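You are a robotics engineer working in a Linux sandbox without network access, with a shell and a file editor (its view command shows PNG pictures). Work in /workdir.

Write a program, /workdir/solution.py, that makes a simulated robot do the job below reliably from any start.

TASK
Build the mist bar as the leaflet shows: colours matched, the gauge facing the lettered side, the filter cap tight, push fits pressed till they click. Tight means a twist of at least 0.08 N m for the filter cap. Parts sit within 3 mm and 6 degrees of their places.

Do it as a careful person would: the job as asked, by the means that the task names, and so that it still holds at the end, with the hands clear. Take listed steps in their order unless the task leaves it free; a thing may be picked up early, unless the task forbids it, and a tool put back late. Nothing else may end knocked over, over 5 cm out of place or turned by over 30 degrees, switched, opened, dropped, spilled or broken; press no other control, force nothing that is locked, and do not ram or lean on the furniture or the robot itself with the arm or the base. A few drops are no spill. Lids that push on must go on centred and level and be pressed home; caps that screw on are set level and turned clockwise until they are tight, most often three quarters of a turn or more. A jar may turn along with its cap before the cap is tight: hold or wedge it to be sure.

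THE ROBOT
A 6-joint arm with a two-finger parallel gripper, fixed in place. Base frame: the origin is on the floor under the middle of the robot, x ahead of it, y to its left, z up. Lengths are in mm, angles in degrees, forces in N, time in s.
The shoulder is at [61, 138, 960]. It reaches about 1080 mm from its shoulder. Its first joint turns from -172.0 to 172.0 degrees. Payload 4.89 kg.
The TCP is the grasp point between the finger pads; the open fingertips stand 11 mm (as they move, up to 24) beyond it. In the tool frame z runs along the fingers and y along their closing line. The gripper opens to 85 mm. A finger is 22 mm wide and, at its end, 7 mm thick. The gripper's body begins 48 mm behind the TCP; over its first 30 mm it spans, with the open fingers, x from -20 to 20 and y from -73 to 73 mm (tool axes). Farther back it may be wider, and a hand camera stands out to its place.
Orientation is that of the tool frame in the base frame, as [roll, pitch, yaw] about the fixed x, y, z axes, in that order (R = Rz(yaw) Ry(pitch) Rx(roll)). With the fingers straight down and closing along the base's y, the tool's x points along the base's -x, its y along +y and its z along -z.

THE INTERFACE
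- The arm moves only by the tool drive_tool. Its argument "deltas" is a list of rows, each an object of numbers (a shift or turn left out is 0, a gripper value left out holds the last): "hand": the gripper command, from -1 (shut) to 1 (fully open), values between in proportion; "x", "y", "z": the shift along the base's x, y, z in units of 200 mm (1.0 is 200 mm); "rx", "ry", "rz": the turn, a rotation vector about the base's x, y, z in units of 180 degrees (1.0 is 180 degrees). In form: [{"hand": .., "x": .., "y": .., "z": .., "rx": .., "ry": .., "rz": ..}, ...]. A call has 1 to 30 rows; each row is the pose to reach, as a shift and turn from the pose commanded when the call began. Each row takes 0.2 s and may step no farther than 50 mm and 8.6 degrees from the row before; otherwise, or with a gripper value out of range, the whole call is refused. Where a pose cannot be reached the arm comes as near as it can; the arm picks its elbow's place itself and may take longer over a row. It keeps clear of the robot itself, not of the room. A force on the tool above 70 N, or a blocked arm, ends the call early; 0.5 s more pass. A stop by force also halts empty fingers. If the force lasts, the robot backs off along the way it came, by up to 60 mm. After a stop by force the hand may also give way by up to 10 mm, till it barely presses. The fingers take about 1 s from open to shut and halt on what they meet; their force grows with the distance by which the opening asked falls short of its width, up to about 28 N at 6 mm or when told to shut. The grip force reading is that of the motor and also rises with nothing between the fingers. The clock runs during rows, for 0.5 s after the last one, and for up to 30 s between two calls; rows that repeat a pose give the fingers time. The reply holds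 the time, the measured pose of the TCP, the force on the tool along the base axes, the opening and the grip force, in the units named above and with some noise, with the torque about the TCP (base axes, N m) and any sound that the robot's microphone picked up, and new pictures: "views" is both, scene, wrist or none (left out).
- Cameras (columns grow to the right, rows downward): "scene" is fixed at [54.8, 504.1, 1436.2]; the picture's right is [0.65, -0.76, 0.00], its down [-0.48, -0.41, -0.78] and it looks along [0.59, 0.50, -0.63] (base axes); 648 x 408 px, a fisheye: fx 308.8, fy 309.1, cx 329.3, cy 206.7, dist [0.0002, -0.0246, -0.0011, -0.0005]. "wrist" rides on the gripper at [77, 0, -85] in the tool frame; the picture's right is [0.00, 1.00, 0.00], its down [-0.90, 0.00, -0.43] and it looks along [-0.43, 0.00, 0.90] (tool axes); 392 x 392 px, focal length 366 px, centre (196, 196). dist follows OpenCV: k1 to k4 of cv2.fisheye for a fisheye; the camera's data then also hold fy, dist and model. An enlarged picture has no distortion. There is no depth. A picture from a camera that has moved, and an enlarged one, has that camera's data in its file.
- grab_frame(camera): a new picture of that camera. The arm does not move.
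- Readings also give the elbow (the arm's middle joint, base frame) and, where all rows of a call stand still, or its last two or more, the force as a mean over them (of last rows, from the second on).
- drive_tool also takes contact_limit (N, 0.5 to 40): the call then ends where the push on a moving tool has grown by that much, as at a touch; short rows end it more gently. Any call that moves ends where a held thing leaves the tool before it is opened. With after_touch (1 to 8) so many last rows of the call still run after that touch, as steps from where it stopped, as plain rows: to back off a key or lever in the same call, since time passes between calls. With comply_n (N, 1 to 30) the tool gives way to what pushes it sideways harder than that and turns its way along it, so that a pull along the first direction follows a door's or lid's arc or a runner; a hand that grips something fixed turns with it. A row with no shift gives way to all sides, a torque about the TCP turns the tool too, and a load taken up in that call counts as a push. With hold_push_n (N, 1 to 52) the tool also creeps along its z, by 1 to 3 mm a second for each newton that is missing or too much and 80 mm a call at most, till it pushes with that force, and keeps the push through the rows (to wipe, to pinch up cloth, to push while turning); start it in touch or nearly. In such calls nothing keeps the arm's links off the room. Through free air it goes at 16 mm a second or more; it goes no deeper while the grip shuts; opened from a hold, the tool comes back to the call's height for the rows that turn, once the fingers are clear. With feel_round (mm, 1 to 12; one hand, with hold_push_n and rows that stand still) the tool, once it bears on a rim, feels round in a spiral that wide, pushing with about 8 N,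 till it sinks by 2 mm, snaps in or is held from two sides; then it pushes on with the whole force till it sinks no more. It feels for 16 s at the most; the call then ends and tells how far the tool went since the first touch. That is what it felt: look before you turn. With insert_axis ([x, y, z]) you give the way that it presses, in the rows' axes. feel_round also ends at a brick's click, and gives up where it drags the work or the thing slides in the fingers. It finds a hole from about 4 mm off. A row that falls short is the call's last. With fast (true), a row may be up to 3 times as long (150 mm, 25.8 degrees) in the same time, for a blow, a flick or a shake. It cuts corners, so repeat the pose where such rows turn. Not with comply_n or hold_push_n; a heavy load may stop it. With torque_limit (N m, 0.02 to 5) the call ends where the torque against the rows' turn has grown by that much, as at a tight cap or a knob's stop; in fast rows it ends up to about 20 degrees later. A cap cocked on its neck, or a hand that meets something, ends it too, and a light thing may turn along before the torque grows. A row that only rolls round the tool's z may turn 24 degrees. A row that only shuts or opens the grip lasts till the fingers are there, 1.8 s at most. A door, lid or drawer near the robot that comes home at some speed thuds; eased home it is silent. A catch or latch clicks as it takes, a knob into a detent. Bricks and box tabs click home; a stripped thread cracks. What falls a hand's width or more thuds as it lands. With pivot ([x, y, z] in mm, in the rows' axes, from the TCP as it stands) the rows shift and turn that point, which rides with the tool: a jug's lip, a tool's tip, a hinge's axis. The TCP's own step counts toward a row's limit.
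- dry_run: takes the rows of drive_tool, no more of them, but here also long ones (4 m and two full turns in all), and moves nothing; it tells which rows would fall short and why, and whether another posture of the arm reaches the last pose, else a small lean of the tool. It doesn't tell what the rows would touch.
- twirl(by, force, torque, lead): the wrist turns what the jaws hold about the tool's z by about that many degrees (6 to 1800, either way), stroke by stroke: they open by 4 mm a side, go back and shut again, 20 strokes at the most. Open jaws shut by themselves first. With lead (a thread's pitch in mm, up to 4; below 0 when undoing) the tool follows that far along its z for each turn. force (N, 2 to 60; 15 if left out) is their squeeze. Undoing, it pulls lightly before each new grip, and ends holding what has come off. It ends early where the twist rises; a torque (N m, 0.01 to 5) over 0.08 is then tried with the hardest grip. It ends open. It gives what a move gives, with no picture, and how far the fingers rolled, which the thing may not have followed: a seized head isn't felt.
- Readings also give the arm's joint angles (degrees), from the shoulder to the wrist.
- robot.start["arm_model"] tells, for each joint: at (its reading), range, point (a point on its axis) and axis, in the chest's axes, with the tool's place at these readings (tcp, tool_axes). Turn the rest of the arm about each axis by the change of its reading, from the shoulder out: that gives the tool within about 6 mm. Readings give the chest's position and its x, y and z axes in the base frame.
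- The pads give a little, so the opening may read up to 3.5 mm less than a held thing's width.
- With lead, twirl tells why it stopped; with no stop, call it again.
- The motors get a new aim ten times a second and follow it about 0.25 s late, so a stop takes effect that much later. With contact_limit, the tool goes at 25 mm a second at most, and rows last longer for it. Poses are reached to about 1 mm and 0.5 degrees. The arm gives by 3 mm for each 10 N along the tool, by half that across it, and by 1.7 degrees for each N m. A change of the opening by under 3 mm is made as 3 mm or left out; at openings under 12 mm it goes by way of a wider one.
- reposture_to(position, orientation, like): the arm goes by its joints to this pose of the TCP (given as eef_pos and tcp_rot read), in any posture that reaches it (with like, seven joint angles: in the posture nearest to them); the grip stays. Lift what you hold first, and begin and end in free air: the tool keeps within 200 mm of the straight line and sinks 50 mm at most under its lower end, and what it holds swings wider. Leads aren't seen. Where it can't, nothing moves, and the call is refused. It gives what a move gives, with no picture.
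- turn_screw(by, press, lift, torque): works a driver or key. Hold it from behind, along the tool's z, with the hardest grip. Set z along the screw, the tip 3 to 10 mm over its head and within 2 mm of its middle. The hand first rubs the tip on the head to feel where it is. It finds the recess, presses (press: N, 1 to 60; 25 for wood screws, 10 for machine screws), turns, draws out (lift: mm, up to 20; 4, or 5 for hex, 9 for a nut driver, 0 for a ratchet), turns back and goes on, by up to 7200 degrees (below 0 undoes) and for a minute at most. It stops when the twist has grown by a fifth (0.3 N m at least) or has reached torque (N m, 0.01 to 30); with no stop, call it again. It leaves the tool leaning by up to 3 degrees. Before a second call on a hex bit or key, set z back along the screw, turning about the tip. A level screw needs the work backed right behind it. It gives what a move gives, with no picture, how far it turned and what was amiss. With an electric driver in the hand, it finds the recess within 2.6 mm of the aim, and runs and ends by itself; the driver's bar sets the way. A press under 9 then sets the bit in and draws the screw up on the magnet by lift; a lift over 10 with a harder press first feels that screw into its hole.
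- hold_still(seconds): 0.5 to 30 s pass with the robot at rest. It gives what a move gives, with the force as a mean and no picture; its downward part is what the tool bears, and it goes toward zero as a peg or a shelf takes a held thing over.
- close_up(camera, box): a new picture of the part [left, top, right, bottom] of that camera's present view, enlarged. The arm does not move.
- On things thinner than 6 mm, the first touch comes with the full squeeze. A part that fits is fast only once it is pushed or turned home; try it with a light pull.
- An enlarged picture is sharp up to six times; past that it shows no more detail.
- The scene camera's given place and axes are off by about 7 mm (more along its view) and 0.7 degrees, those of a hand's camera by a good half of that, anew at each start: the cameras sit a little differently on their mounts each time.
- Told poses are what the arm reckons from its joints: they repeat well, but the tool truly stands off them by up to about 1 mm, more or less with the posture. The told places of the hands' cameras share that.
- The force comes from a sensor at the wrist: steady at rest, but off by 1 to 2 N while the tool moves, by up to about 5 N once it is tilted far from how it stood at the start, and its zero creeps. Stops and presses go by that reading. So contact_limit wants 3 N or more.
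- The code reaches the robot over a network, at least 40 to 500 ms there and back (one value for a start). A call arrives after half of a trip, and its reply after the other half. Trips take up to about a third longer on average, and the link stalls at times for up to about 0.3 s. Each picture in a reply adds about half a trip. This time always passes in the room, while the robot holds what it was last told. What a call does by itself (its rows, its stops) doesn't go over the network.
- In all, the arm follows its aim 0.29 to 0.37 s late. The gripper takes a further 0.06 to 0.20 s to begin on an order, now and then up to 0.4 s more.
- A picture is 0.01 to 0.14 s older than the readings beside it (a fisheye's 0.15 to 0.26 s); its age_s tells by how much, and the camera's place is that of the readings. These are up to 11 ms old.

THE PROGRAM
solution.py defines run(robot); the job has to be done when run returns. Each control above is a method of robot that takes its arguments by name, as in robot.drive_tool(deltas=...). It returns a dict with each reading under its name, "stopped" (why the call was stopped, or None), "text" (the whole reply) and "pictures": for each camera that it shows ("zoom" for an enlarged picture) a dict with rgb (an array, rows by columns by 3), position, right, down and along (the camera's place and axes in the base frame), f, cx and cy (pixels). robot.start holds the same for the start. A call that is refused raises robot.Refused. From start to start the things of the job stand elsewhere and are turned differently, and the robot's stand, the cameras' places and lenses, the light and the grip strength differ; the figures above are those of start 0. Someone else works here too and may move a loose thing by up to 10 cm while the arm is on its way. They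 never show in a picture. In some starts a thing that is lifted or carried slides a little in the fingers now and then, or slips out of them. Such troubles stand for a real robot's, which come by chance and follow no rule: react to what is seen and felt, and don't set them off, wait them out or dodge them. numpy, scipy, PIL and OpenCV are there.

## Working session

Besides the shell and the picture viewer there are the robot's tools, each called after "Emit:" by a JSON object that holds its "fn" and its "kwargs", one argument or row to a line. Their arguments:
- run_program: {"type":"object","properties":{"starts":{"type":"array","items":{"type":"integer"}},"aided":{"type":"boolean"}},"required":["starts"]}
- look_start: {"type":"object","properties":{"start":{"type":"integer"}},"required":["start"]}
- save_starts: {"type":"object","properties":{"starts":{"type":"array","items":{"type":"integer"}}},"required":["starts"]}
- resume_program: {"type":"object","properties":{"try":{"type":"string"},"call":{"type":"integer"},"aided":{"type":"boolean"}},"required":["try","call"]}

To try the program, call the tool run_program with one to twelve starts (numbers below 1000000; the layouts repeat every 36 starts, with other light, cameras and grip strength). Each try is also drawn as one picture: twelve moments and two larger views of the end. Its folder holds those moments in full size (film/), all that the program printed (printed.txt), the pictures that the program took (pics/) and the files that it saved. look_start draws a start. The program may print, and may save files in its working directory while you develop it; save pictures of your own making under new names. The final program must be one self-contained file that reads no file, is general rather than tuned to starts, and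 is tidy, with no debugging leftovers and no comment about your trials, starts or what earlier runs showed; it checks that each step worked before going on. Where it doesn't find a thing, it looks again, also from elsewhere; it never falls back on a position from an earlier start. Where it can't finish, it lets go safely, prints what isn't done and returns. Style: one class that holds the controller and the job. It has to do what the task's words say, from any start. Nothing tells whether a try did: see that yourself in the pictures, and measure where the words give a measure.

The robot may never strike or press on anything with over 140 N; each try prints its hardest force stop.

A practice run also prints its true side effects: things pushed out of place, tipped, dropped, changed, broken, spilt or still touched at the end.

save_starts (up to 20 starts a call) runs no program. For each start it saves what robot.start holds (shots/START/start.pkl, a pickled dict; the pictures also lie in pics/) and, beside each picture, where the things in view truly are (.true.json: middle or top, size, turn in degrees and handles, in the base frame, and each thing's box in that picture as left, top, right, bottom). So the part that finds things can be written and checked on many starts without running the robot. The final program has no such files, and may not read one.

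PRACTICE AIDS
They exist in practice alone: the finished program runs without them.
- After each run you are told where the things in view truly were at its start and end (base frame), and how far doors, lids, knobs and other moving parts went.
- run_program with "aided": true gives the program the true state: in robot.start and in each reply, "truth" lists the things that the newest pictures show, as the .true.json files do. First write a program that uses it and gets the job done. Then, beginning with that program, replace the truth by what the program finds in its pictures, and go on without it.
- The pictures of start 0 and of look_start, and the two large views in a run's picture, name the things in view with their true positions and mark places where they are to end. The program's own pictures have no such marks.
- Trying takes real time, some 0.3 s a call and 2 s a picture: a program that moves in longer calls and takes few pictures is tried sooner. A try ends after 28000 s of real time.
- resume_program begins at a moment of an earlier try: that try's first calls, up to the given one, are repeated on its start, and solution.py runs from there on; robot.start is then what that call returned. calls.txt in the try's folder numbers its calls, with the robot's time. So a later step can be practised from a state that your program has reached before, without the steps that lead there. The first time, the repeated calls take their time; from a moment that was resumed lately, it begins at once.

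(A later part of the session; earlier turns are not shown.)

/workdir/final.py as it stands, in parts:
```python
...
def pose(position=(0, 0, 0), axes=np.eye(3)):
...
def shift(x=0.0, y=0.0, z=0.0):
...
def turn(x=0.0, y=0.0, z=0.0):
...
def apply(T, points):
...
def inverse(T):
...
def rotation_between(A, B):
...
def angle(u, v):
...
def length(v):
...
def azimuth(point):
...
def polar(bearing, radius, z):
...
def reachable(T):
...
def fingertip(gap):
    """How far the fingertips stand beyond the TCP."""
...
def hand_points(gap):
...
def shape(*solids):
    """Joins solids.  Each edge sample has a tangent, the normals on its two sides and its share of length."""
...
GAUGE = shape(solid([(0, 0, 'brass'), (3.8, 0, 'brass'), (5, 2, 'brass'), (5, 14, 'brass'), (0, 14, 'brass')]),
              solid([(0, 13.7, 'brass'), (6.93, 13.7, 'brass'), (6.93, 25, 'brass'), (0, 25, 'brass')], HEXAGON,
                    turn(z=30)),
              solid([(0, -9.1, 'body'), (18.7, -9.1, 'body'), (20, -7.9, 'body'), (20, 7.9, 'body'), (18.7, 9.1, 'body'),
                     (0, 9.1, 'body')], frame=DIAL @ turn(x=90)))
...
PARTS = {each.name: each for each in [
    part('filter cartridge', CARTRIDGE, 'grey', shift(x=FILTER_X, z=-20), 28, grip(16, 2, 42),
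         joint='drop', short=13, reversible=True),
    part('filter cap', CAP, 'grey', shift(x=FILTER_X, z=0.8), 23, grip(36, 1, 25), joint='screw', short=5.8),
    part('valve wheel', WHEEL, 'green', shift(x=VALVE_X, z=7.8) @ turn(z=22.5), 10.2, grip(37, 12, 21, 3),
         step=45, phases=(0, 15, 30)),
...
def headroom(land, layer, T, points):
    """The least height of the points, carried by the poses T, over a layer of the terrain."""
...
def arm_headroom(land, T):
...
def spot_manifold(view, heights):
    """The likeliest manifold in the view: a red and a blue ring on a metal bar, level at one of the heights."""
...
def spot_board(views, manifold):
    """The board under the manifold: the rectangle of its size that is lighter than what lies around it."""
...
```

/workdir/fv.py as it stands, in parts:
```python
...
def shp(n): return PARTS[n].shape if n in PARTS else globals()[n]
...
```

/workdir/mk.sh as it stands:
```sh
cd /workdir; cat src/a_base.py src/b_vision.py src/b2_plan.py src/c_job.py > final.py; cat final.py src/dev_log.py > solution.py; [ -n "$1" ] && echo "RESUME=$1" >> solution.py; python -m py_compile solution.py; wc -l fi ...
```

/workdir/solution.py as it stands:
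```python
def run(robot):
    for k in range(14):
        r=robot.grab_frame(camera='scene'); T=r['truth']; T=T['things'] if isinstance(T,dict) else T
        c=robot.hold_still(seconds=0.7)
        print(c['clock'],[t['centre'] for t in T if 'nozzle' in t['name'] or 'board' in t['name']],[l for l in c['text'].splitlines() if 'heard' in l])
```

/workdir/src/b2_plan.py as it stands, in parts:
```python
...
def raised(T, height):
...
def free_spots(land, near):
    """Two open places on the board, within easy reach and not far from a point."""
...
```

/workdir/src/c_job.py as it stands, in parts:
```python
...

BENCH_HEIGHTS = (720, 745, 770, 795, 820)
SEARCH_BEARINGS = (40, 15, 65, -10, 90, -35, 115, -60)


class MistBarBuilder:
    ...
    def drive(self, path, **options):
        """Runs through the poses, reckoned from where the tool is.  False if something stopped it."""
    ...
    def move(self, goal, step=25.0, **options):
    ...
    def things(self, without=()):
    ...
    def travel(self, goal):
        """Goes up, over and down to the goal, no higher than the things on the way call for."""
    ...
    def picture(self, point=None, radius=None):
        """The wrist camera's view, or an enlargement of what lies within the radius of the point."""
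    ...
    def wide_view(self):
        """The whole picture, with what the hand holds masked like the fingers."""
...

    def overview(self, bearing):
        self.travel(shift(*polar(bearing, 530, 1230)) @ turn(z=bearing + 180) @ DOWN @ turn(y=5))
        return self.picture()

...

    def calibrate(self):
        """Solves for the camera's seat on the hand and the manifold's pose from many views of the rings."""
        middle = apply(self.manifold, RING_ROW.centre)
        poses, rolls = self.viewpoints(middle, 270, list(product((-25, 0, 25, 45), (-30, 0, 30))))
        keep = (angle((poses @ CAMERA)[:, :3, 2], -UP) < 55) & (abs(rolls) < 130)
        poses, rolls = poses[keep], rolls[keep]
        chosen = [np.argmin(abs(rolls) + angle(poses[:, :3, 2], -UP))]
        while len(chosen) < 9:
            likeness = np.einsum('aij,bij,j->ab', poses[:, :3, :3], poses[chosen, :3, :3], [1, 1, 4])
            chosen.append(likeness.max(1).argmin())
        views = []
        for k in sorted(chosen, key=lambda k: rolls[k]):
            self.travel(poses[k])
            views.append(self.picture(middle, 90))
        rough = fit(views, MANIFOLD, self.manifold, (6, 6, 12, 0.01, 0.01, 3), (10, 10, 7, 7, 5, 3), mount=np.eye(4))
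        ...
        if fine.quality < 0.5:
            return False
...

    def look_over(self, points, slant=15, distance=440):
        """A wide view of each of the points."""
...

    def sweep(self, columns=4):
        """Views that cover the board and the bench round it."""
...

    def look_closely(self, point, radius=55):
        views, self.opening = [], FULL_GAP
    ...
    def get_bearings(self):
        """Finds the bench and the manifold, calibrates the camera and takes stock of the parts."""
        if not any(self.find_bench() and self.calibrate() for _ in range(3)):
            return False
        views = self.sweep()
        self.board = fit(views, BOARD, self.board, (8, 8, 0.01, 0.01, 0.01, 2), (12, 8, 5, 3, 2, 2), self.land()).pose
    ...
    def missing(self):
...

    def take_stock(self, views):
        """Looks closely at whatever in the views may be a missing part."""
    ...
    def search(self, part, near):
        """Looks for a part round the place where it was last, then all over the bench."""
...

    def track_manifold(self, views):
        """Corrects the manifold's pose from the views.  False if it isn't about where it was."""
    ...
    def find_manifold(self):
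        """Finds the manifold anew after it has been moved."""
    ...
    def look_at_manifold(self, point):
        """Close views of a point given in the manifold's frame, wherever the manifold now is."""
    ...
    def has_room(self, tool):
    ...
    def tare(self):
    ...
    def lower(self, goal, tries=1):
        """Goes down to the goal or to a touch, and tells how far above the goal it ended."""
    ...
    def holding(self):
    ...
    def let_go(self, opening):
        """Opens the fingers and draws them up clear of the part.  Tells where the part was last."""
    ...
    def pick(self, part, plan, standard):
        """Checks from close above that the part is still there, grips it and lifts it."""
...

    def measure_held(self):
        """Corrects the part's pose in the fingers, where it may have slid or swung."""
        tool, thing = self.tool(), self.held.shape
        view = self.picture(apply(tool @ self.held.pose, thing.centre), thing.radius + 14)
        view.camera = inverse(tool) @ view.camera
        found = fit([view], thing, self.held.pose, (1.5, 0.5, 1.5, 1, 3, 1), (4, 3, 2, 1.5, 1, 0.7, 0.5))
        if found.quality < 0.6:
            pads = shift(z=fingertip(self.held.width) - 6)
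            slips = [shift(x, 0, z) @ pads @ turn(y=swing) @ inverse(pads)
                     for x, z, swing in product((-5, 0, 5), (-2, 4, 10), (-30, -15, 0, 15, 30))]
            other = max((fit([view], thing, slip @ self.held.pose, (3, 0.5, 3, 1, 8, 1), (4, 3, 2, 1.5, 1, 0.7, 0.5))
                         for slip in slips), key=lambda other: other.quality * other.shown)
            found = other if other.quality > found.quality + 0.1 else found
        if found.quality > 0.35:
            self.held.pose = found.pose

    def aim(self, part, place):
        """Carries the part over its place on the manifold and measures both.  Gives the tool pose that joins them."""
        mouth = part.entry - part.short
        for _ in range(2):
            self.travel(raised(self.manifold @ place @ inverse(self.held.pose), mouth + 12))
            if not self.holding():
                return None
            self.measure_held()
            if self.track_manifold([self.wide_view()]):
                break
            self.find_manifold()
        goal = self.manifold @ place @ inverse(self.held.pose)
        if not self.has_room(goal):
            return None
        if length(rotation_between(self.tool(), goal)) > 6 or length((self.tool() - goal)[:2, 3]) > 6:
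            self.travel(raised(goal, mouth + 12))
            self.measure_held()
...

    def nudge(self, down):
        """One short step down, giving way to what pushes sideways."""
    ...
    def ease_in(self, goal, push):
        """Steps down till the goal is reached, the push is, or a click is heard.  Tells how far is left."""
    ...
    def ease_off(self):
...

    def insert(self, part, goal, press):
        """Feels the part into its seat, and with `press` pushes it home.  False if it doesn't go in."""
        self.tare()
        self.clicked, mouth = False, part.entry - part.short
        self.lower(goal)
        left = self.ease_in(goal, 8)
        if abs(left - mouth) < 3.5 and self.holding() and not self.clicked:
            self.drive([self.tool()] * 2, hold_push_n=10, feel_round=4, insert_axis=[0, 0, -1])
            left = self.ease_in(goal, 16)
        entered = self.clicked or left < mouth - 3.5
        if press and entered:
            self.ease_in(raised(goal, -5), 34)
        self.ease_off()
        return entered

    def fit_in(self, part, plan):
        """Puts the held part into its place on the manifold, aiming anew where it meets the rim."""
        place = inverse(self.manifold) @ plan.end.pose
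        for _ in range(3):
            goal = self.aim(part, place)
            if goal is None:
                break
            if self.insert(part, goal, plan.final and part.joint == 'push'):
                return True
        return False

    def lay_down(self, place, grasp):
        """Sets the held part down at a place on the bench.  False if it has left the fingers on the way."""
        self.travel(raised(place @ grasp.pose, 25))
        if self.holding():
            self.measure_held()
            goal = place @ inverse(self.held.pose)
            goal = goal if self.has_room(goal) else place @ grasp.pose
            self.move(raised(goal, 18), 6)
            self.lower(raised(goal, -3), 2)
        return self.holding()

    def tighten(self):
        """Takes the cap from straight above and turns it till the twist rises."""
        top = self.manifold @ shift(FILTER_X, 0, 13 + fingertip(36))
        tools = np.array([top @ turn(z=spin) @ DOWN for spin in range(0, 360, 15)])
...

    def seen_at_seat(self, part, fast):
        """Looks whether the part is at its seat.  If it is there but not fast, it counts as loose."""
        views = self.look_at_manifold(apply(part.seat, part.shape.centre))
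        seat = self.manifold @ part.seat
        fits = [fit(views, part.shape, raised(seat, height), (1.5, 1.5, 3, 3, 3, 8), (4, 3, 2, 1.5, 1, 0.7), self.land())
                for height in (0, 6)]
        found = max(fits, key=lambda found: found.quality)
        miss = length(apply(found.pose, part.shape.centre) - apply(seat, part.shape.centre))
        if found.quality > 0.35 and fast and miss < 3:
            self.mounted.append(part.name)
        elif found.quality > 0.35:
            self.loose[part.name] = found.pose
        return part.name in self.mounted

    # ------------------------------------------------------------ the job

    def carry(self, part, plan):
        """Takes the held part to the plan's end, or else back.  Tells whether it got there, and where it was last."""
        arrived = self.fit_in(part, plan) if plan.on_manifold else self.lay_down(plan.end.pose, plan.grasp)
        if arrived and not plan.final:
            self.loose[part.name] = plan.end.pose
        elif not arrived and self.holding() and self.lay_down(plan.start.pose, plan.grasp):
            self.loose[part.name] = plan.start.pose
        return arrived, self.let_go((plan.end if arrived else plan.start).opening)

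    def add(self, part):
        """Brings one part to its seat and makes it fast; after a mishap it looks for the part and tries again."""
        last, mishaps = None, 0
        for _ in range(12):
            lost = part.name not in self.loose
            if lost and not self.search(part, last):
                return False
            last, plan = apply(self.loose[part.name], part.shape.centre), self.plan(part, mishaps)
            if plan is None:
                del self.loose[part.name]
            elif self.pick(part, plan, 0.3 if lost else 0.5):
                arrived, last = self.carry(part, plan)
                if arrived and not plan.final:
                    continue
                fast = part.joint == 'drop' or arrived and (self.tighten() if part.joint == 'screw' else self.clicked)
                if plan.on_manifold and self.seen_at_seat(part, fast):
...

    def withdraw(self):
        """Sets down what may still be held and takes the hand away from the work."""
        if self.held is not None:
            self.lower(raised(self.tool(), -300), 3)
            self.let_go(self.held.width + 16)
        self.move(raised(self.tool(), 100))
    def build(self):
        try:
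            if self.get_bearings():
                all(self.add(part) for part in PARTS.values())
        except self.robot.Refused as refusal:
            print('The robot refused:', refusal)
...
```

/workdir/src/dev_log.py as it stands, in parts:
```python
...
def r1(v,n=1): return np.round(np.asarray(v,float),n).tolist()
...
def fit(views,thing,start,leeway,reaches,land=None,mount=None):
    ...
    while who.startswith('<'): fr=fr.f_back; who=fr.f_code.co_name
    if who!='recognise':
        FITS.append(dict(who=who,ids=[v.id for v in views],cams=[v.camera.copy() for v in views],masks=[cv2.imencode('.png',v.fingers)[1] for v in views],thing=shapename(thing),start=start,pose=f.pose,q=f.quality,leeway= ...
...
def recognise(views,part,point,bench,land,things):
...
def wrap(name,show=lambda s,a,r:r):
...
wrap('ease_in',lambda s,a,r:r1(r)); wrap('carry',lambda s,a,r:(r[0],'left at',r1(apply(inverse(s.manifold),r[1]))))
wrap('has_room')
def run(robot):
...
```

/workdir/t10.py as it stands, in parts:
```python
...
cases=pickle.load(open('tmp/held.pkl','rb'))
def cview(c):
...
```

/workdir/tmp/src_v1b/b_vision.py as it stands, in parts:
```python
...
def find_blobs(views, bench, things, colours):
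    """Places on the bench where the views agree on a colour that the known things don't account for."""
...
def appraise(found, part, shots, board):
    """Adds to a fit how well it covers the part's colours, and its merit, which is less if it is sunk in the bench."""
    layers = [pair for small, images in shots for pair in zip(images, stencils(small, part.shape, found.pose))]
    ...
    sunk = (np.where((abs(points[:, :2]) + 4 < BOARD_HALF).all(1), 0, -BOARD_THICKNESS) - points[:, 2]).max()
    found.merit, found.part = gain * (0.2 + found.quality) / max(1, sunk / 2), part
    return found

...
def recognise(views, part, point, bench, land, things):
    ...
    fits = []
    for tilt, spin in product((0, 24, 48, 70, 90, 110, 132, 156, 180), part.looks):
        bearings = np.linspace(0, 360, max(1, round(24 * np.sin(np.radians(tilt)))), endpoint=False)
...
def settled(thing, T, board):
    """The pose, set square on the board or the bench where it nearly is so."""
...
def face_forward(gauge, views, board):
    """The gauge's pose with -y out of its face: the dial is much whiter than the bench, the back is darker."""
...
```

```bash
cd /workdir && python survey.py | grep -o 'R[0-9]*([^)]*)' | sed 's/.* t/t/' | sort | uniq -c | sort -rn | head -20 | tr '\n' ' '; echo; python - <<'E' | cut -c1-250
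import glob,re,collections,numpy as np
Q=collections.defaultdict(list)
for d in sorted(glob.glob('runs/01[45]*/log.txt')):
    L=open(d).read().splitlines(); cur=[]
    for l in L:
        m=re.search(r'fit#(\d+) seen_at_seat (.*?) q([\d.]+) shown (\d+) d (\[.*?\]) rot (\[.*?\])',l)
        if m: cur.append((float(m[3]),eval(m[5]),eval(m[6]),m[1]))
        m=re.search(r'\] seen_at_seat (.*) (True|False)',l)
        if m:
            k=int(np.argmax([c[0] for c in cur])); q,dd,r,n=cur[k]; dd[2]+=6*k
            if m[2]=='True': Q[m[1].split()[-1]].append((q,np.hypot(*dd[:2]),dd[2],np.hypot(*r[:2])))
            elif d[14:17]!='181': print(d[14:17],n,m[1],q,np.round(dd,1),r)
            cur=[]
for k,v in Q.items(): v=np.array(v); print(k,len(v),'min',v.min(0).round(2),'med',np.median(v,0).round(2),'max',v.max(0).round(2))
E
```

```text
     72 t0)      33 t90) 
152 62 gauge 0.16 [ 0.3 -3.3 -6.5] [-0.7, 1.4, 0.7]
158 67 gauge 0.43 [-0.4  0.4 -0.5] [1.9, 1.6, -1.6]
180 75 red riser 0.2 [-2.1 -1.1  4.5] [2.6, -2.1, 0.1]
182 131 blue riser 0.16 [-3.9 -1.3  5.3] [2.2, 4.1, -0.5]
186 150 blue nozzle 0.14 [1.2 0.  3.3] [-1.6, -0.7, 0.3]
186 211 gauge 0.65 [ 1.8 -0.6 -9.4] [0.3, 0.5, 4.0]
186 262 gauge 0.63 [-0.6  0.  -9.3] [0.3, 0.4, -0.6]
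186 268 gauge 0.57 [ 0.1 -0.5 -9.4] [0.1, 0.3, -0.6]
186 320 gauge 0.66 [ 2.3 -3.5 -9.3] [2.6, 2.3, -1.8]
186 326 gauge 0.68 [ 0.7 -0.1 -9.3] [1.4, 1.4, -0.1]
186 332 gauge 0.62 [-0.  -0.6 -9.1] [0.8, 0.8, 0.9]
186 429 gauge 0.64 [ 0.9 -4.5 -9.4] [2.6, 2.6, -1.1]
186 435 gauge 0.62 [-0.2 -0.6 -9.3] [-0.7, -0.5, 1.1]
186 486 gauge 0.6 [ 0.9 -0.5 -9.4] [0.6, 0.6, -1.4]
186 537 gauge 0.66 [-0.6  1.4 -9.3] [-0.4, -0.2, -0.1]
186 543 gauge 0.58 [-0.3  0.8 -9.3] [0.2, 0.0, -1.0]
190 6 filter cartridge 0.43 [-0.1 -0.4 -6.6] [-1.7, 1.2, 1.7]
190 138 blue riser 0.1 [-1.2  0.1  5. ] [-0.8, -4.5, -0.4]
210 33 yellow riser 0.16 [0.  1.4 4.8] [-6.1, -3.0, -1.1]
210 163 gauge 0.07 [-1.8 -0.   3. ] [-2.5, 1.6, -0.8]
cartridge 13 min [ 0.56  0.14 -0.7   0.32] med [0.7  0.32 0.   1.28] max [0.8  0.54 0.8  2.58]
cap 13 min [0.59 0.   0.1  0.14] med [0.63 0.1  0.5  0.22] max [0.65 0.3  0.7  0.36]
wheel 13 min [0.68 0.   0.1  0.3 ] med [0.81 0.1  0.4  0.57] max [0.89 0.36 1.4  1.12]
riser 35 min [0.61 0.   0.   0.  ] med [0.74 0.1  0.3  0.22] max [0.89 0.67 1.   0.51]
nozzle 31 min [ 0.6  0.  -0.2  0. ] med [0.7  0.14 0.2  0.64] max [0.75 1.61 1.   8.51]
gauge 7 min [ 0.48  0.   -0.1   0.  ] med [0.76 0.1  0.3  0.32] max [0.85 0.36 0.4  1.26]
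```

```bash
cd /workdir && cp -r src tmp/src_015 && python - <<'E'
import re
p='src/c_job.py'; s=open(p).read()
def rep(a,b):
    global s
    assert s.count(a)==1,(s.count(a),a)
    s=s.replace(a,b)
def between(a,b,new):
    global s
    i=s.index(a); j=s.index(b,i); s=s[:i]+new+s[j:]

between("    def overview(","    def calibrate(",'''    def overview(self, bearing, radius):
        self.travel(shift(*polar(bearing, radius, 1230)) @ turn(z=bearing + 180) @ DOWN @ turn(y=5))
        return self.picture()

    def find_bench(self, radius):
        """Finds the manifold from high up, then the board under it."""
        for bearing in SEARCH_BEARINGS:
            view = self.overview(bearing, radius)
            spot = spot_manifold(view, BENCH_HEIGHTS)
            if spot.score > 0.8:
                found = fit([view], MANIFOLD, spot.pose, (5, 5, 15, 0.01, 0.01, 3), (6, 4, 3, 2, 2))
                middle = found.pose[:3, 3]
                behind = np.clip(length((middle - SHOULDER)[:2]) - 200, 450, max(SEARCH_RADII))
                views = [view] + [self.overview(azimuth(middle) + side, behind) for side in (-22, 22)]
                board = spot_board(views, found.pose)
                if board.score > 0.7:
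                    self.manifold, self.board = found.pose, board.pose
                    return True
        return False

''')
rep("SEARCH_BEARINGS = (40, 15, 65, -10, 90, -35, 115, -60)\n","SEARCH_BEARINGS, SEARCH_RADII = (40, 15, 65, -10, 90, -35, 115, -60), (600, 680, 510)\n")
rep("if not any(self.find_bench() and self.calibrate() for _ in range(3)):","if not any(self.find_bench(radius) and self.calibrate() for radius in SEARCH_RADII):")

between("    def measure_held(","    def nudge(",'''    def measure_held(self):
        """Corrects the part's pose in the fingers where it has slid or swung.  False if no pose fits the picture."""
        tool, thing, known = self.tool(), self.held.shape, self.held.pose
        view = self.picture(apply(tool @ known, thing.centre), thing.radius + 14)
        view.camera = inverse(tool) @ view.camera
        pads = shift(z=fingertip(self.held.width) - 8)
        fits = [fit([view], thing, known, (0.3, 0.5, 0.3, 1, 0.5, 1), (1.5, 1, 0.7, 0.5))]
        fits += [fit([view], thing, shift(x, 0, z) @ pads @ turn(y=swung) @ inverse(pads) @ known,
                     (1.5, 0.5, 1.5, 1, 3, 1), (2, 1.5, 1, 0.7, 0.5)) for x, z, swung in SLIDES]
        merits = [found.quality - min(0.035 * length((found.pose - known)[:3, 3]), 0.13) for found in fits]
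        if max(merits) > 0.4:
            self.held.pose = fits[np.argmax(merits)].pose
        return max(merits) > 0.4

    def aim(self, part, place):
        """Carries the part over its place on the manifold and measures both.  Gives the tool pose that joins them."""
        mouth = part.entry - part.short
        for _ in range(3):
            self.travel(raised(self.manifold @ place @ inverse(self.held.pose), mouth + 12))
            if not (self.holding() and self.measure_held()):
                return None
            if not self.track_manifold([self.wide_view()]) and self.find_manifold():
                continue
            goal = self.manifold @ place @ inverse(self.held.pose)
            if not self.has_room(goal):
                return None
            if length(rotation_between(self.tool(), goal)) < 6 and length((self.tool() - goal)[:2, 3]) < 6:
                self.move(raised(goal, mouth + 3), 6)
                return goal if self.holding() else None
        return None

''')
rep("BENCH_HEIGHTS = (720, 745, 770, 795, 820)\n","BENCH_HEIGHTS = (720, 745, 770, 795, 820)\nSLIDES = [(0, 0, 0), (0, 3, 0), (0, 3, 6), (0, 3, -6), (3, 2, 0), (-3, 2, 0), (0, 0, 6), (0, 0, -6), (0, 6, 0)]\n")

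between("    def insert(","    def tighten(",'''    def insert(self, part, goal, press):
        """Feels the part into its seat, and with `press` pushes it till it clicks.  False if that fails."""
        self.tare()
        self.clicked, mouth = False, part.entry - part.short
        self.lower(goal)
        left = self.ease_in(goal, 8)
        if mouth / 2 < left < mouth + 4 and self.holding() and not self.clicked:
            self.drive([self.tool()] * 2, hold_push_n=10, feel_round=4, insert_axis=[0, 0, -1])
            left = self.ease_in(goal, 16)
        if press and left < mouth / 2:
            self.ease_in(raised(goal, -5), 34)
        self.ease_off()
        return self.clicked if press else left < mouth / 2

    def fit_in(self, part, plan):
        """Puts the held part into its place on the manifold.  If it won't go, it is drawn out and aimed anew."""
        place = inverse(self.manifold) @ plan.end.pose
        for _ in range(2):
            goal = self.aim(part, place)
            if goal is None:
                break
            if self.insert(part, goal if plan.final else raised(goal, 2.5), plan.final and part.joint == 'push'):
                return True
            if not (self.holding() and self.move(raised(self.tool(), part.entry + 5), 5, contact_limit=8)):
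                return self.holding()
        return False

    def lay_down(self, place, grasp):
        """Sets the held part down at a place on the bench.  False if it has slid or left the fingers on the way."""
        self.travel(raised(place @ grasp.pose, 25))
        if not (self.holding() and self.measure_held()):
            return False
        goal = place @ inverse(self.held.pose)
        goal = goal if self.has_room(goal) else place @ grasp.pose
        self.move(raised(goal, 18), 6)
        self.lower(raised(goal, -3), 2)
        return self.holding()

    def set_aside(self):
        """Lowers the held part onto a free place of the board, as flat as the hand allows."""
        land, thing = self.land(), self.held.shape
        spot = free_spots(land, self.tool()[:3, 3])[0]
        tools = np.array([turn(z=yaw) @ turn(y=lean) @ DOWN for yaw in range(0, 360, 30) for lean in range(-50, 51, 5)])
        centres = apply(tools @ self.held.pose, thing.centre[None])[:, 0]
        heights = centres[:, 2] - apply(tools @ self.held.pose, thing.points[::5])[..., 2].min(1)
        tools[:, :3, 3] = spot + heights[:, None] * UP - centres
        hand = hand_points(min(self.held.width + 16, FULL_GAP))[::3]
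        cramped = np.maximum(2 - np.minimum(headroom(land, 'near', tools, hand), arm_headroom(land, tools)), 0)
        cost = (heights + 3 * cramped + angle(tools[:, :3, 2], -UP) / 10 + 1000 * ~reachable(tools)
                + abs(np.nan_to_num(arm(tools)[0][:, 5])) / 60)
        goal = tools[cost.argmin()]
        self.travel(raised(goal, 35 + cramped[cost.argmin()]))
        if self.holding():
            self.lower(raised(goal, -15), 3)

''')

between("    def seen_at_seat(","    def withdraw(",'''    def seen_at_seat(self, part, fast):
        """Looks whether the part is at its seat.  If it is there but not fast, it counts as loose."""
        views, thing = self.look_at_manifold(apply(part.seat, part.shape.centre)), part.shape
        seat = self.manifold @ part.seat
        fits = [fit(views, thing, raised(seat, height), (1.5, 1.5, 3, 3, 3, 8), (4, 3, 2, 1.5, 1, 0.7), self.land())
                for height in (0, 6)]
        found = max(fits, key=lambda found: found.quality)
        miss = apply(found.pose, thing.centre) - apply(seat, thing.centre)
        if found.quality > 0.35 and length(miss[:2]) < 3 and miss[2] > -2.5:
            if fast and length(miss) < 3:
                self.mounted.append(part.name)
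            else:
                self.loose[part.name] = found.pose
        return part.name in self.mounted

    # ------------------------------------------------------------ the job

    def secure(self):
        """Moves round parts that lie on the very edge of the board, from where they could roll off the bench."""
        for part in PARTS.values():
            T = self.loose.get(part.name)
            if T is not None and part.step < 360 and abs(T[2, 2]) < 0.2:
                last = apply(T, part.shape.centre)
                plan = -2 < (BOARD_HALF - abs(apply(inverse(self.board), last)[:2])).min() < 4 and self.plan(part, 0)
                if plan and self.pick(part, plan, 0.5):
                    self.set_aside()
                    last = self.let_go(plan.grasp.width + 16)
                if part.name not in self.loose:
                    self.search(part, last)

    def carry(self, part, plan):
        """Takes the held part to the plan's end, or else sets it aside.  Tells if it got there and where it is."""
        arrived = self.fit_in(part, plan) if plan.on_manifold else self.lay_down(plan.end.pose, plan.grasp)
        if arrived and not plan.final:
            self.loose[part.name] = plan.end.pose
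        elif not arrived and self.holding():
            self.set_aside()
        return arrived, self.let_go(plan.end.opening if arrived else plan.grasp.width + 16)

    def add(self, part):
        """Brings one part to its seat and makes it fast; after a mishap it looks for the part and tries again."""
        last, mishaps = None, 0
        for _ in range(14):
            lost = part.name not in self.loose
            if lost and not self.search(part, last):
                return False
            last, plan = apply(self.loose[part.name], part.shape.centre), self.plan(part, mishaps)
            if plan is None:
                del self.loose[part.name]
            elif self.pick(part, plan, 0.3 if lost else 0.5):
                arrived, last = self.carry(part, plan)
                if arrived and not plan.final:
                    continue
                fast = part.joint == 'drop' or arrived and (self.tighten() if part.joint == 'screw' else self.clicked)
                if length((last - apply(self.manifold, part.seat[:3, 3]))[:2]) < 40 and self.seen_at_seat(part, fast):
                    return True
            mishaps += 1
        return False

''')
rep('''            if self.get_bearings():
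''','''            if self.get_bearings():
                self.secure()
''')
rep('''            self.lower(raised(self.tool(), -300), 3)
''','''            self.set_aside()
''')
open(p,'w').write(s)
E
grep -n "things()" src/c_job.py | cut -c1-170
```

```text
211:        for blob in find_blobs(views, self.bench, self.things(), {part.colour for part in self.missing()})[:24]:
212:            explained = any(length(apply(T, thing.skin) - blob.point).min() < 9 for thing, T in self.things())
219:            found = max((recognise(views, part, point, self.bench, self.land(), self.things()) for part in rivals),
```

```bash
cd /workdir && for r in 015_start181 015_start186 015_start190 015_start210; do echo == $r; grep -B3 -A3 'left the tool' runs/$r/log.txt | grep -v 'nudge\|fit#' | cut -c1-190; done; grep -h -A3 'left the tool' runs/014*/log.txt | cut -c1-190
```

```text
== 015_start181
 552.5 [183] lower (-0.6, 'F', [0.3, 0.9, -2.0], 'gap', 30.8)
 556.4 [185] pick red riser True
 556.4     call 186 drive_tool stopped in row 23: the held thing left the tool; the commanded pose is now the measured one F [-1.2, -0.4, 0.8] gap 0.0
 562.0 [186] fit_in red riser False
 565.5 [188] carry red riser (False, 'left at', [-25.1, 0.2, 37.9])
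== 015_start186
 977.2 [332] lower (-0.6, 'F', [1.2, -3.0, 4.7], 'gap', 34.8)
 981.7 [334] pick blue nozzle True
 981.7     call 335 drive_tool stopped in row 6: the held thing left the tool; the commanded pose is now the measured one F [1.0, -0.3, 1.0] gap 0.0
 984.0 [335] fit_in blue nozzle False
 987.7 [337] carry blue nozzle (False, 'left at', [321.7, -54.4, 82.3])
== 015_start190
 293.8 [93] lower (0.2, 'F', [-0.3, 0.9, -0.1], 'gap', 31.7)
 298.1 [95] pick filter cartridge True
 298.1     call 96 drive_tool stopped in row 11: the held thing left the tool; the commanded pose is now the measured one F [-0.7, 0.2, -0.4] gap 0.0
 301.2 [96] fit_in filter cartridge False
 304.8 [98] carry filter cartridge (False, 'left at', [-171.2, -87.3, 48.5])
--
 610.0 [190] lower (-0.1, 'F', [-1.7, 0.8, -0.5], 'gap', 30.7)
 614.2 [192] pick red riser True
 614.2     call 193 drive_tool stopped in row 15: the held thing left the tool; the commanded pose is now the measured one F [0.1, 0.0, -0.3] gap 0.0
 617.9 [193] lay_down False
 621.2 [195] carry red riser (False, 'left at', [231.4, -55.0, 1.6])
 640.6   rec red riser q0.26 c0.33 m156 [788.0, 546.1, 741.0] tilt 136 pics [64, 65]
== 015_start210
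 701.3 [206] lower (-0.1, 'F', [-0.3, 0.0, 0.0], 'gap', 31.3)
 705.9 [208] pick yellow riser True
 705.9     call 209 drive_tool stopped in row 11: the held thing left the tool; the commanded pose is now the measured one F [0.5, -0.3, 0.4] gap 0.0
 709.3 [209] fit_in yellow riser False
 713.4 [211] carry yellow riser (False, 'left at', [30.6, -48.7, 51.3])
1034.9     call 362 drive_tool stopped in row 5: the held thing left the tool; the commanded pose is now the measured one F [-0.1, 0.8, 1.1] gap 11.9
1039.8 [364] put gauge left at [139.8, -148.0, 44.9, 6.1, 84.3]
1039.8 [364] plan gauge tilt 0>0 w18 cost1.4 open 34,34 final
1045.4   fit#65 pick gauge q0.10 shown 154 d [3.5, 0.6, 0.0] rot [-0.0, 0.0, 4.9]
```

```bash
cd /workdir && python - <<'E'
def edit(p):
    global s,path
    path=p; s=open(p).read()
def save(): open(path,'w').write(s)
def rep(a,b):
    global s
    assert s.count(a)==1,(s.count(a),a)
    s=s.replace(a,b)
def between(a,b,new):
    global s
    i=s.index(a); j=s.index(b,i); s=s[:i]+new+s[j:]
edit('src/c_job.py')
between("    def take_stock(","    def track_manifold(",'''    def take_stock(self, views, on_manifold=False):
        """Looks closely at whatever in the views may be a missing part, beside the manifold or also on it."""
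        def known():
            return self.things()[1:] if on_manifold else self.things()

        for blob in find_blobs(views, self.bench, known(), {part.colour for part in self.missing()})[:24]:
            explained = any(length(apply(T, thing.skin) - blob.point).min() < 9 for thing, T in known())
            if not explained and any(part.colour == blob.colour for part in self.missing()):
                self.identify(self.look_closely(blob.point), blob, known())

    def identify(self, views, blob, known):
        rivals = [part for name, part in PARTS.items() if part.colour == blob.colour and name not in self.mounted]
        if views:
            found = max((recognise(views, part, blob.point, self.bench, self.land(), known) for part in rivals),
                        key=lambda found: found.merit)
            if found.quality > 0.45 and found.cover > 0.05:
                T = settled(found.part.shape, found.pose, self.board)
                self.loose[found.part.name] = face_forward(T, views, self.board) if found.part.shape is GAUGE else T

    def search(self, part, near):
        """Looks for a part round the place where it was last, then all over the bench and on the manifold."""
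        ends = apply(self.manifold, np.array([(-70, 0, 0), (70, 0, 0)]))
        for points, on_manifold in (([] if near is None else [near], False), (self.stations(4), False), (ends, True),
                                    (self.stations(5), False)):
            views = self.look_over(points)
            if views:
                self.take_stock(views, on_manifold)
            if part.name in self.loose:
                return True
        return False

''')
between("    def sweep(","    def look_closely(",'''    def stations(self, columns):
        """Points whose wide views cover the board and the bench round it."""
        xs = np.linspace(-345, 345, columns)
        return apply(self.board, np.array([(x, -150, 0) for x in xs] + [(x, 90, 0) for x in xs[::-1]]))

''')
rep("views = self.sweep()","views = self.look_over(self.stations(4))")
save()
edit('src/b_vision.py')
rep('''    """Adds to a fit how well it covers the part's colours, and its merit, which is less if it is sunk in the bench."""''',
    '''    """Adds to a fit how well it covers the part's colours, and its merit, which is less where it can't rest so."""''')
rep('''    found.merit, found.part = gain * (0.2 + found.quality) / max(1, sunk / 2), part
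''','''    upended = not part.stands and found.pose[2, 2] < -0.7
    found.merit, found.part = gain * (0.2 + found.quality) / max(1, sunk / 2, 10 * upended), part
''')
rep("product((0, 24, 48, 70, 90, 110, 132, 156, 180), part.looks)","product((0, 24, 48, 70, 90, 110, 132) + (156, 180) * part.stands, part.looks)")
save()
edit('src/dev_log.py')
rep("    if who!='recognise':","    if who=='measure_held': HELD.append((f,start))\n    if who!='recognise' and not (who=='measure_held' and len(HELD)>1):")
rep("PICS=[]","PICS=[]; HELD=[]")
rep("wrap('has_room')","""wrap('has_room'); wrap('set_aside',lambda s,a,r:r1(s.reply['eef_pos'])+r1(s.reply['tcp_rot'])); wrap('secure',snap)
def showheld(s,a,r):
    K=HELD[0][1]; T=s.held.pose; q=[round(f.quality,2) for f,_ in HELD]; FITS[-1]['pose']=T; k=[i for i,(f,_) in enumerate(HELD) if f.pose is T]; HELD.clear()
    return r,'#%d'%(len(FITS)-1),'q0 %.2f'%q[0],'best',k,[q[i] for i in k] or max(q),'tip',r1((T-K)[:3,3]),'rot',r1(rotation_between(K,T))
wrap('measure_held',showheld); wrap('carry',snap)""")
save()
E
sh mk.sh && cat > t14.py <<'E'
from t10 import *
class Fake(MistBarBuilder):
    def __init__(s): pass
    def tool(s): return np.eye(4)
    def picture(s,*a): return s.v
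b=Fake()
for n in (39,46,49,63,82,91,93,97,101,108,109,111,114,116,133,135,136,139,164):
    c=cases[n]; f=c['f']; b.v=cview(c); b.held=Record(shape=shp(f['thing']),pose=f['start'],width=c['pic']['gap'])
    t=time.time(); ok=b.measure_held(); q=fit([b.v],b.held.shape,b.held.pose,(.01,)*6,(0.5,)).quality
    print(n,c['run'],f['thing'],ok,round(q,2),(b.held.pose-f['start'])[:3,3].round(1),rotation_between(f['start'],b.held.pose).round(1),round(time.time()-t,1))
E
python t14.py | cut -c1-150
```

```text
1415 final.py
39 015_start180 red riser True 0.84 [0.4 0.2 0.2] [-0.1 -0.3 -0.2] 0.2
46 015_start181 blue riser True 0.51 [ 2.3 -0.1  1.3] [-0.  -2.5 -0.1] 0.1
49 015_start181 blue riser True 0.67 [-0.1 -0.5 -0. ] [ 0.7 -0.3  0.2] 0.1
63 015_start182 blue riser True 0.71 [ 0.4 -0.1  0.3] [-0.6  0.1 -0.2] 0.1
82 015_start184 gauge True 0.72 [-1.3  0.2 -0.3] [-0.1 -2.5  0.4] 0.2
91 015_start185 red nozzle False 0.07 [0. 0. 0.] [0. 0. 0.] 0.1
93 015_start185 gauge True 0.55 [-0.6  0.1 -0.4] [-0.3  0.3  0.3] 0.2
97 015_start186 valve wheel True 0.48 [-0.2 -0.1 -0.7] [-1.7 -0.3  2.6] 0.2
101 015_start186 blue riser True 0.79 [0.2 0.1 0.7] [-0.2  0.6 -0.1] 0.1
108 015_start186 gauge False 0.04 [0. 0. 0.] [0. 0. 0.] 0.2
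109 015_start186 gauge True 0.56 [ 6.2 -0.1  3.2] [-0.7 11.  -1.5] 0.2
111 015_start186 gauge True 0.85 [-2.2  0.5 11.3] [-0.3  0.3  0.3] 0.1
114 015_start186 gauge True 0.53 [-0.  -0.3  0.2] [-0.3  0.  -0.7] 0.2
116 015_start186 gauge False 0.02 [0. 0. 0.] [0. 0. 0.] 0.1
133 015_start190 blue riser True 0.74 [ 0.3 -0.1 -0.1] [-0.   0.2 -0. ] 0.1
135 015_start190 red nozzle True 0.83 [-4.5  0.5  0.5] [ 0.1 -7.7  0.2] 0.1
136 015_start190 red nozzle True 0.82 [-2.6 -0.8  2.2] [-0.2 -3.   0.4] 0.1
139 015_start190 gauge True 0.78 [-1.8  0.2 -0.3] [-0.2 -3.4 -0.2] 0.1
164 015_start210 gauge True 0.54 [ 0.5 -0.4  0. ] [0.9 1.5 0.1] 0.2
```

```bash
cd /workdir && python - <<'E'
p='src/c_job.py'; s=open(p).read()
a='''        fits = [fit([view], thing, known, (0.3, 0.5, 0.3, 1, 0.5, 1), (1.5, 1, 0.7, 0.5))]
        fits += [fit([view], thing, shift(x, 0, z) @ pads @ turn(y=swung) @ inverse(pads) @ known,
                     (1.5, 0.5, 1.5, 1, 3, 1), (2, 1.5, 1, 0.7, 0.5)) for x, z, swung in SLIDES]
'''
b='''        leeway, reaches = (1.5, 0.5, 1.5, 1, 3, 1), (4, 3, 2, 1.5, 1, 0.7, 0.5)
        fits = [fit([view], thing, known, (0.3, 0.5, 0.3, 1, 0.5, 1), reaches[3:]),
                fit([view], thing, known, leeway, reaches)]
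        fits += [fit([view], thing, shift(x, 0, z) @ pads @ turn(y=swung) @ inverse(pads) @ known, leeway, reaches[2:])
                 for x, z, swung in SLIDES]
'''
assert a in s; open(p,'w').write(s.replace(a,b))
E
sh mk.sh && python t14.py | cut -c1-120 | sed -n '1p;4p;7p;9p;15p;19p'; python -m pyflakes final.py 2>&1 | head
```

```text
1417 final.py
39 015_start180 red riser True 0.84 [0.4 0.2 0.2] [-0.1 -0.3 -0.2] 0.1
63 015_start182 blue riser True 0.71 [ 0.4 -0.1  0.3] [-0.6  0.1 -0.2] 0.1
93 015_start185 gauge True 0.75 [-2.5  5.3  2.1] [-5.6 -0.1  4.6] 0.2
101 015_start186 blue riser True 0.79 [0.2 0.1 0.7] [-0.2  0.6 -0.1] 0.1
133 015_start190 blue riser True 0.74 [ 0.3 -0.1 -0.1] [-0.   0.2 -0. ] 0.1
164 015_start210 gauge True 0.54 [ 0.5 -0.4  0. ] [0.9 1.5 0.1] 0.2
python3.13: No module named pyflakes
```

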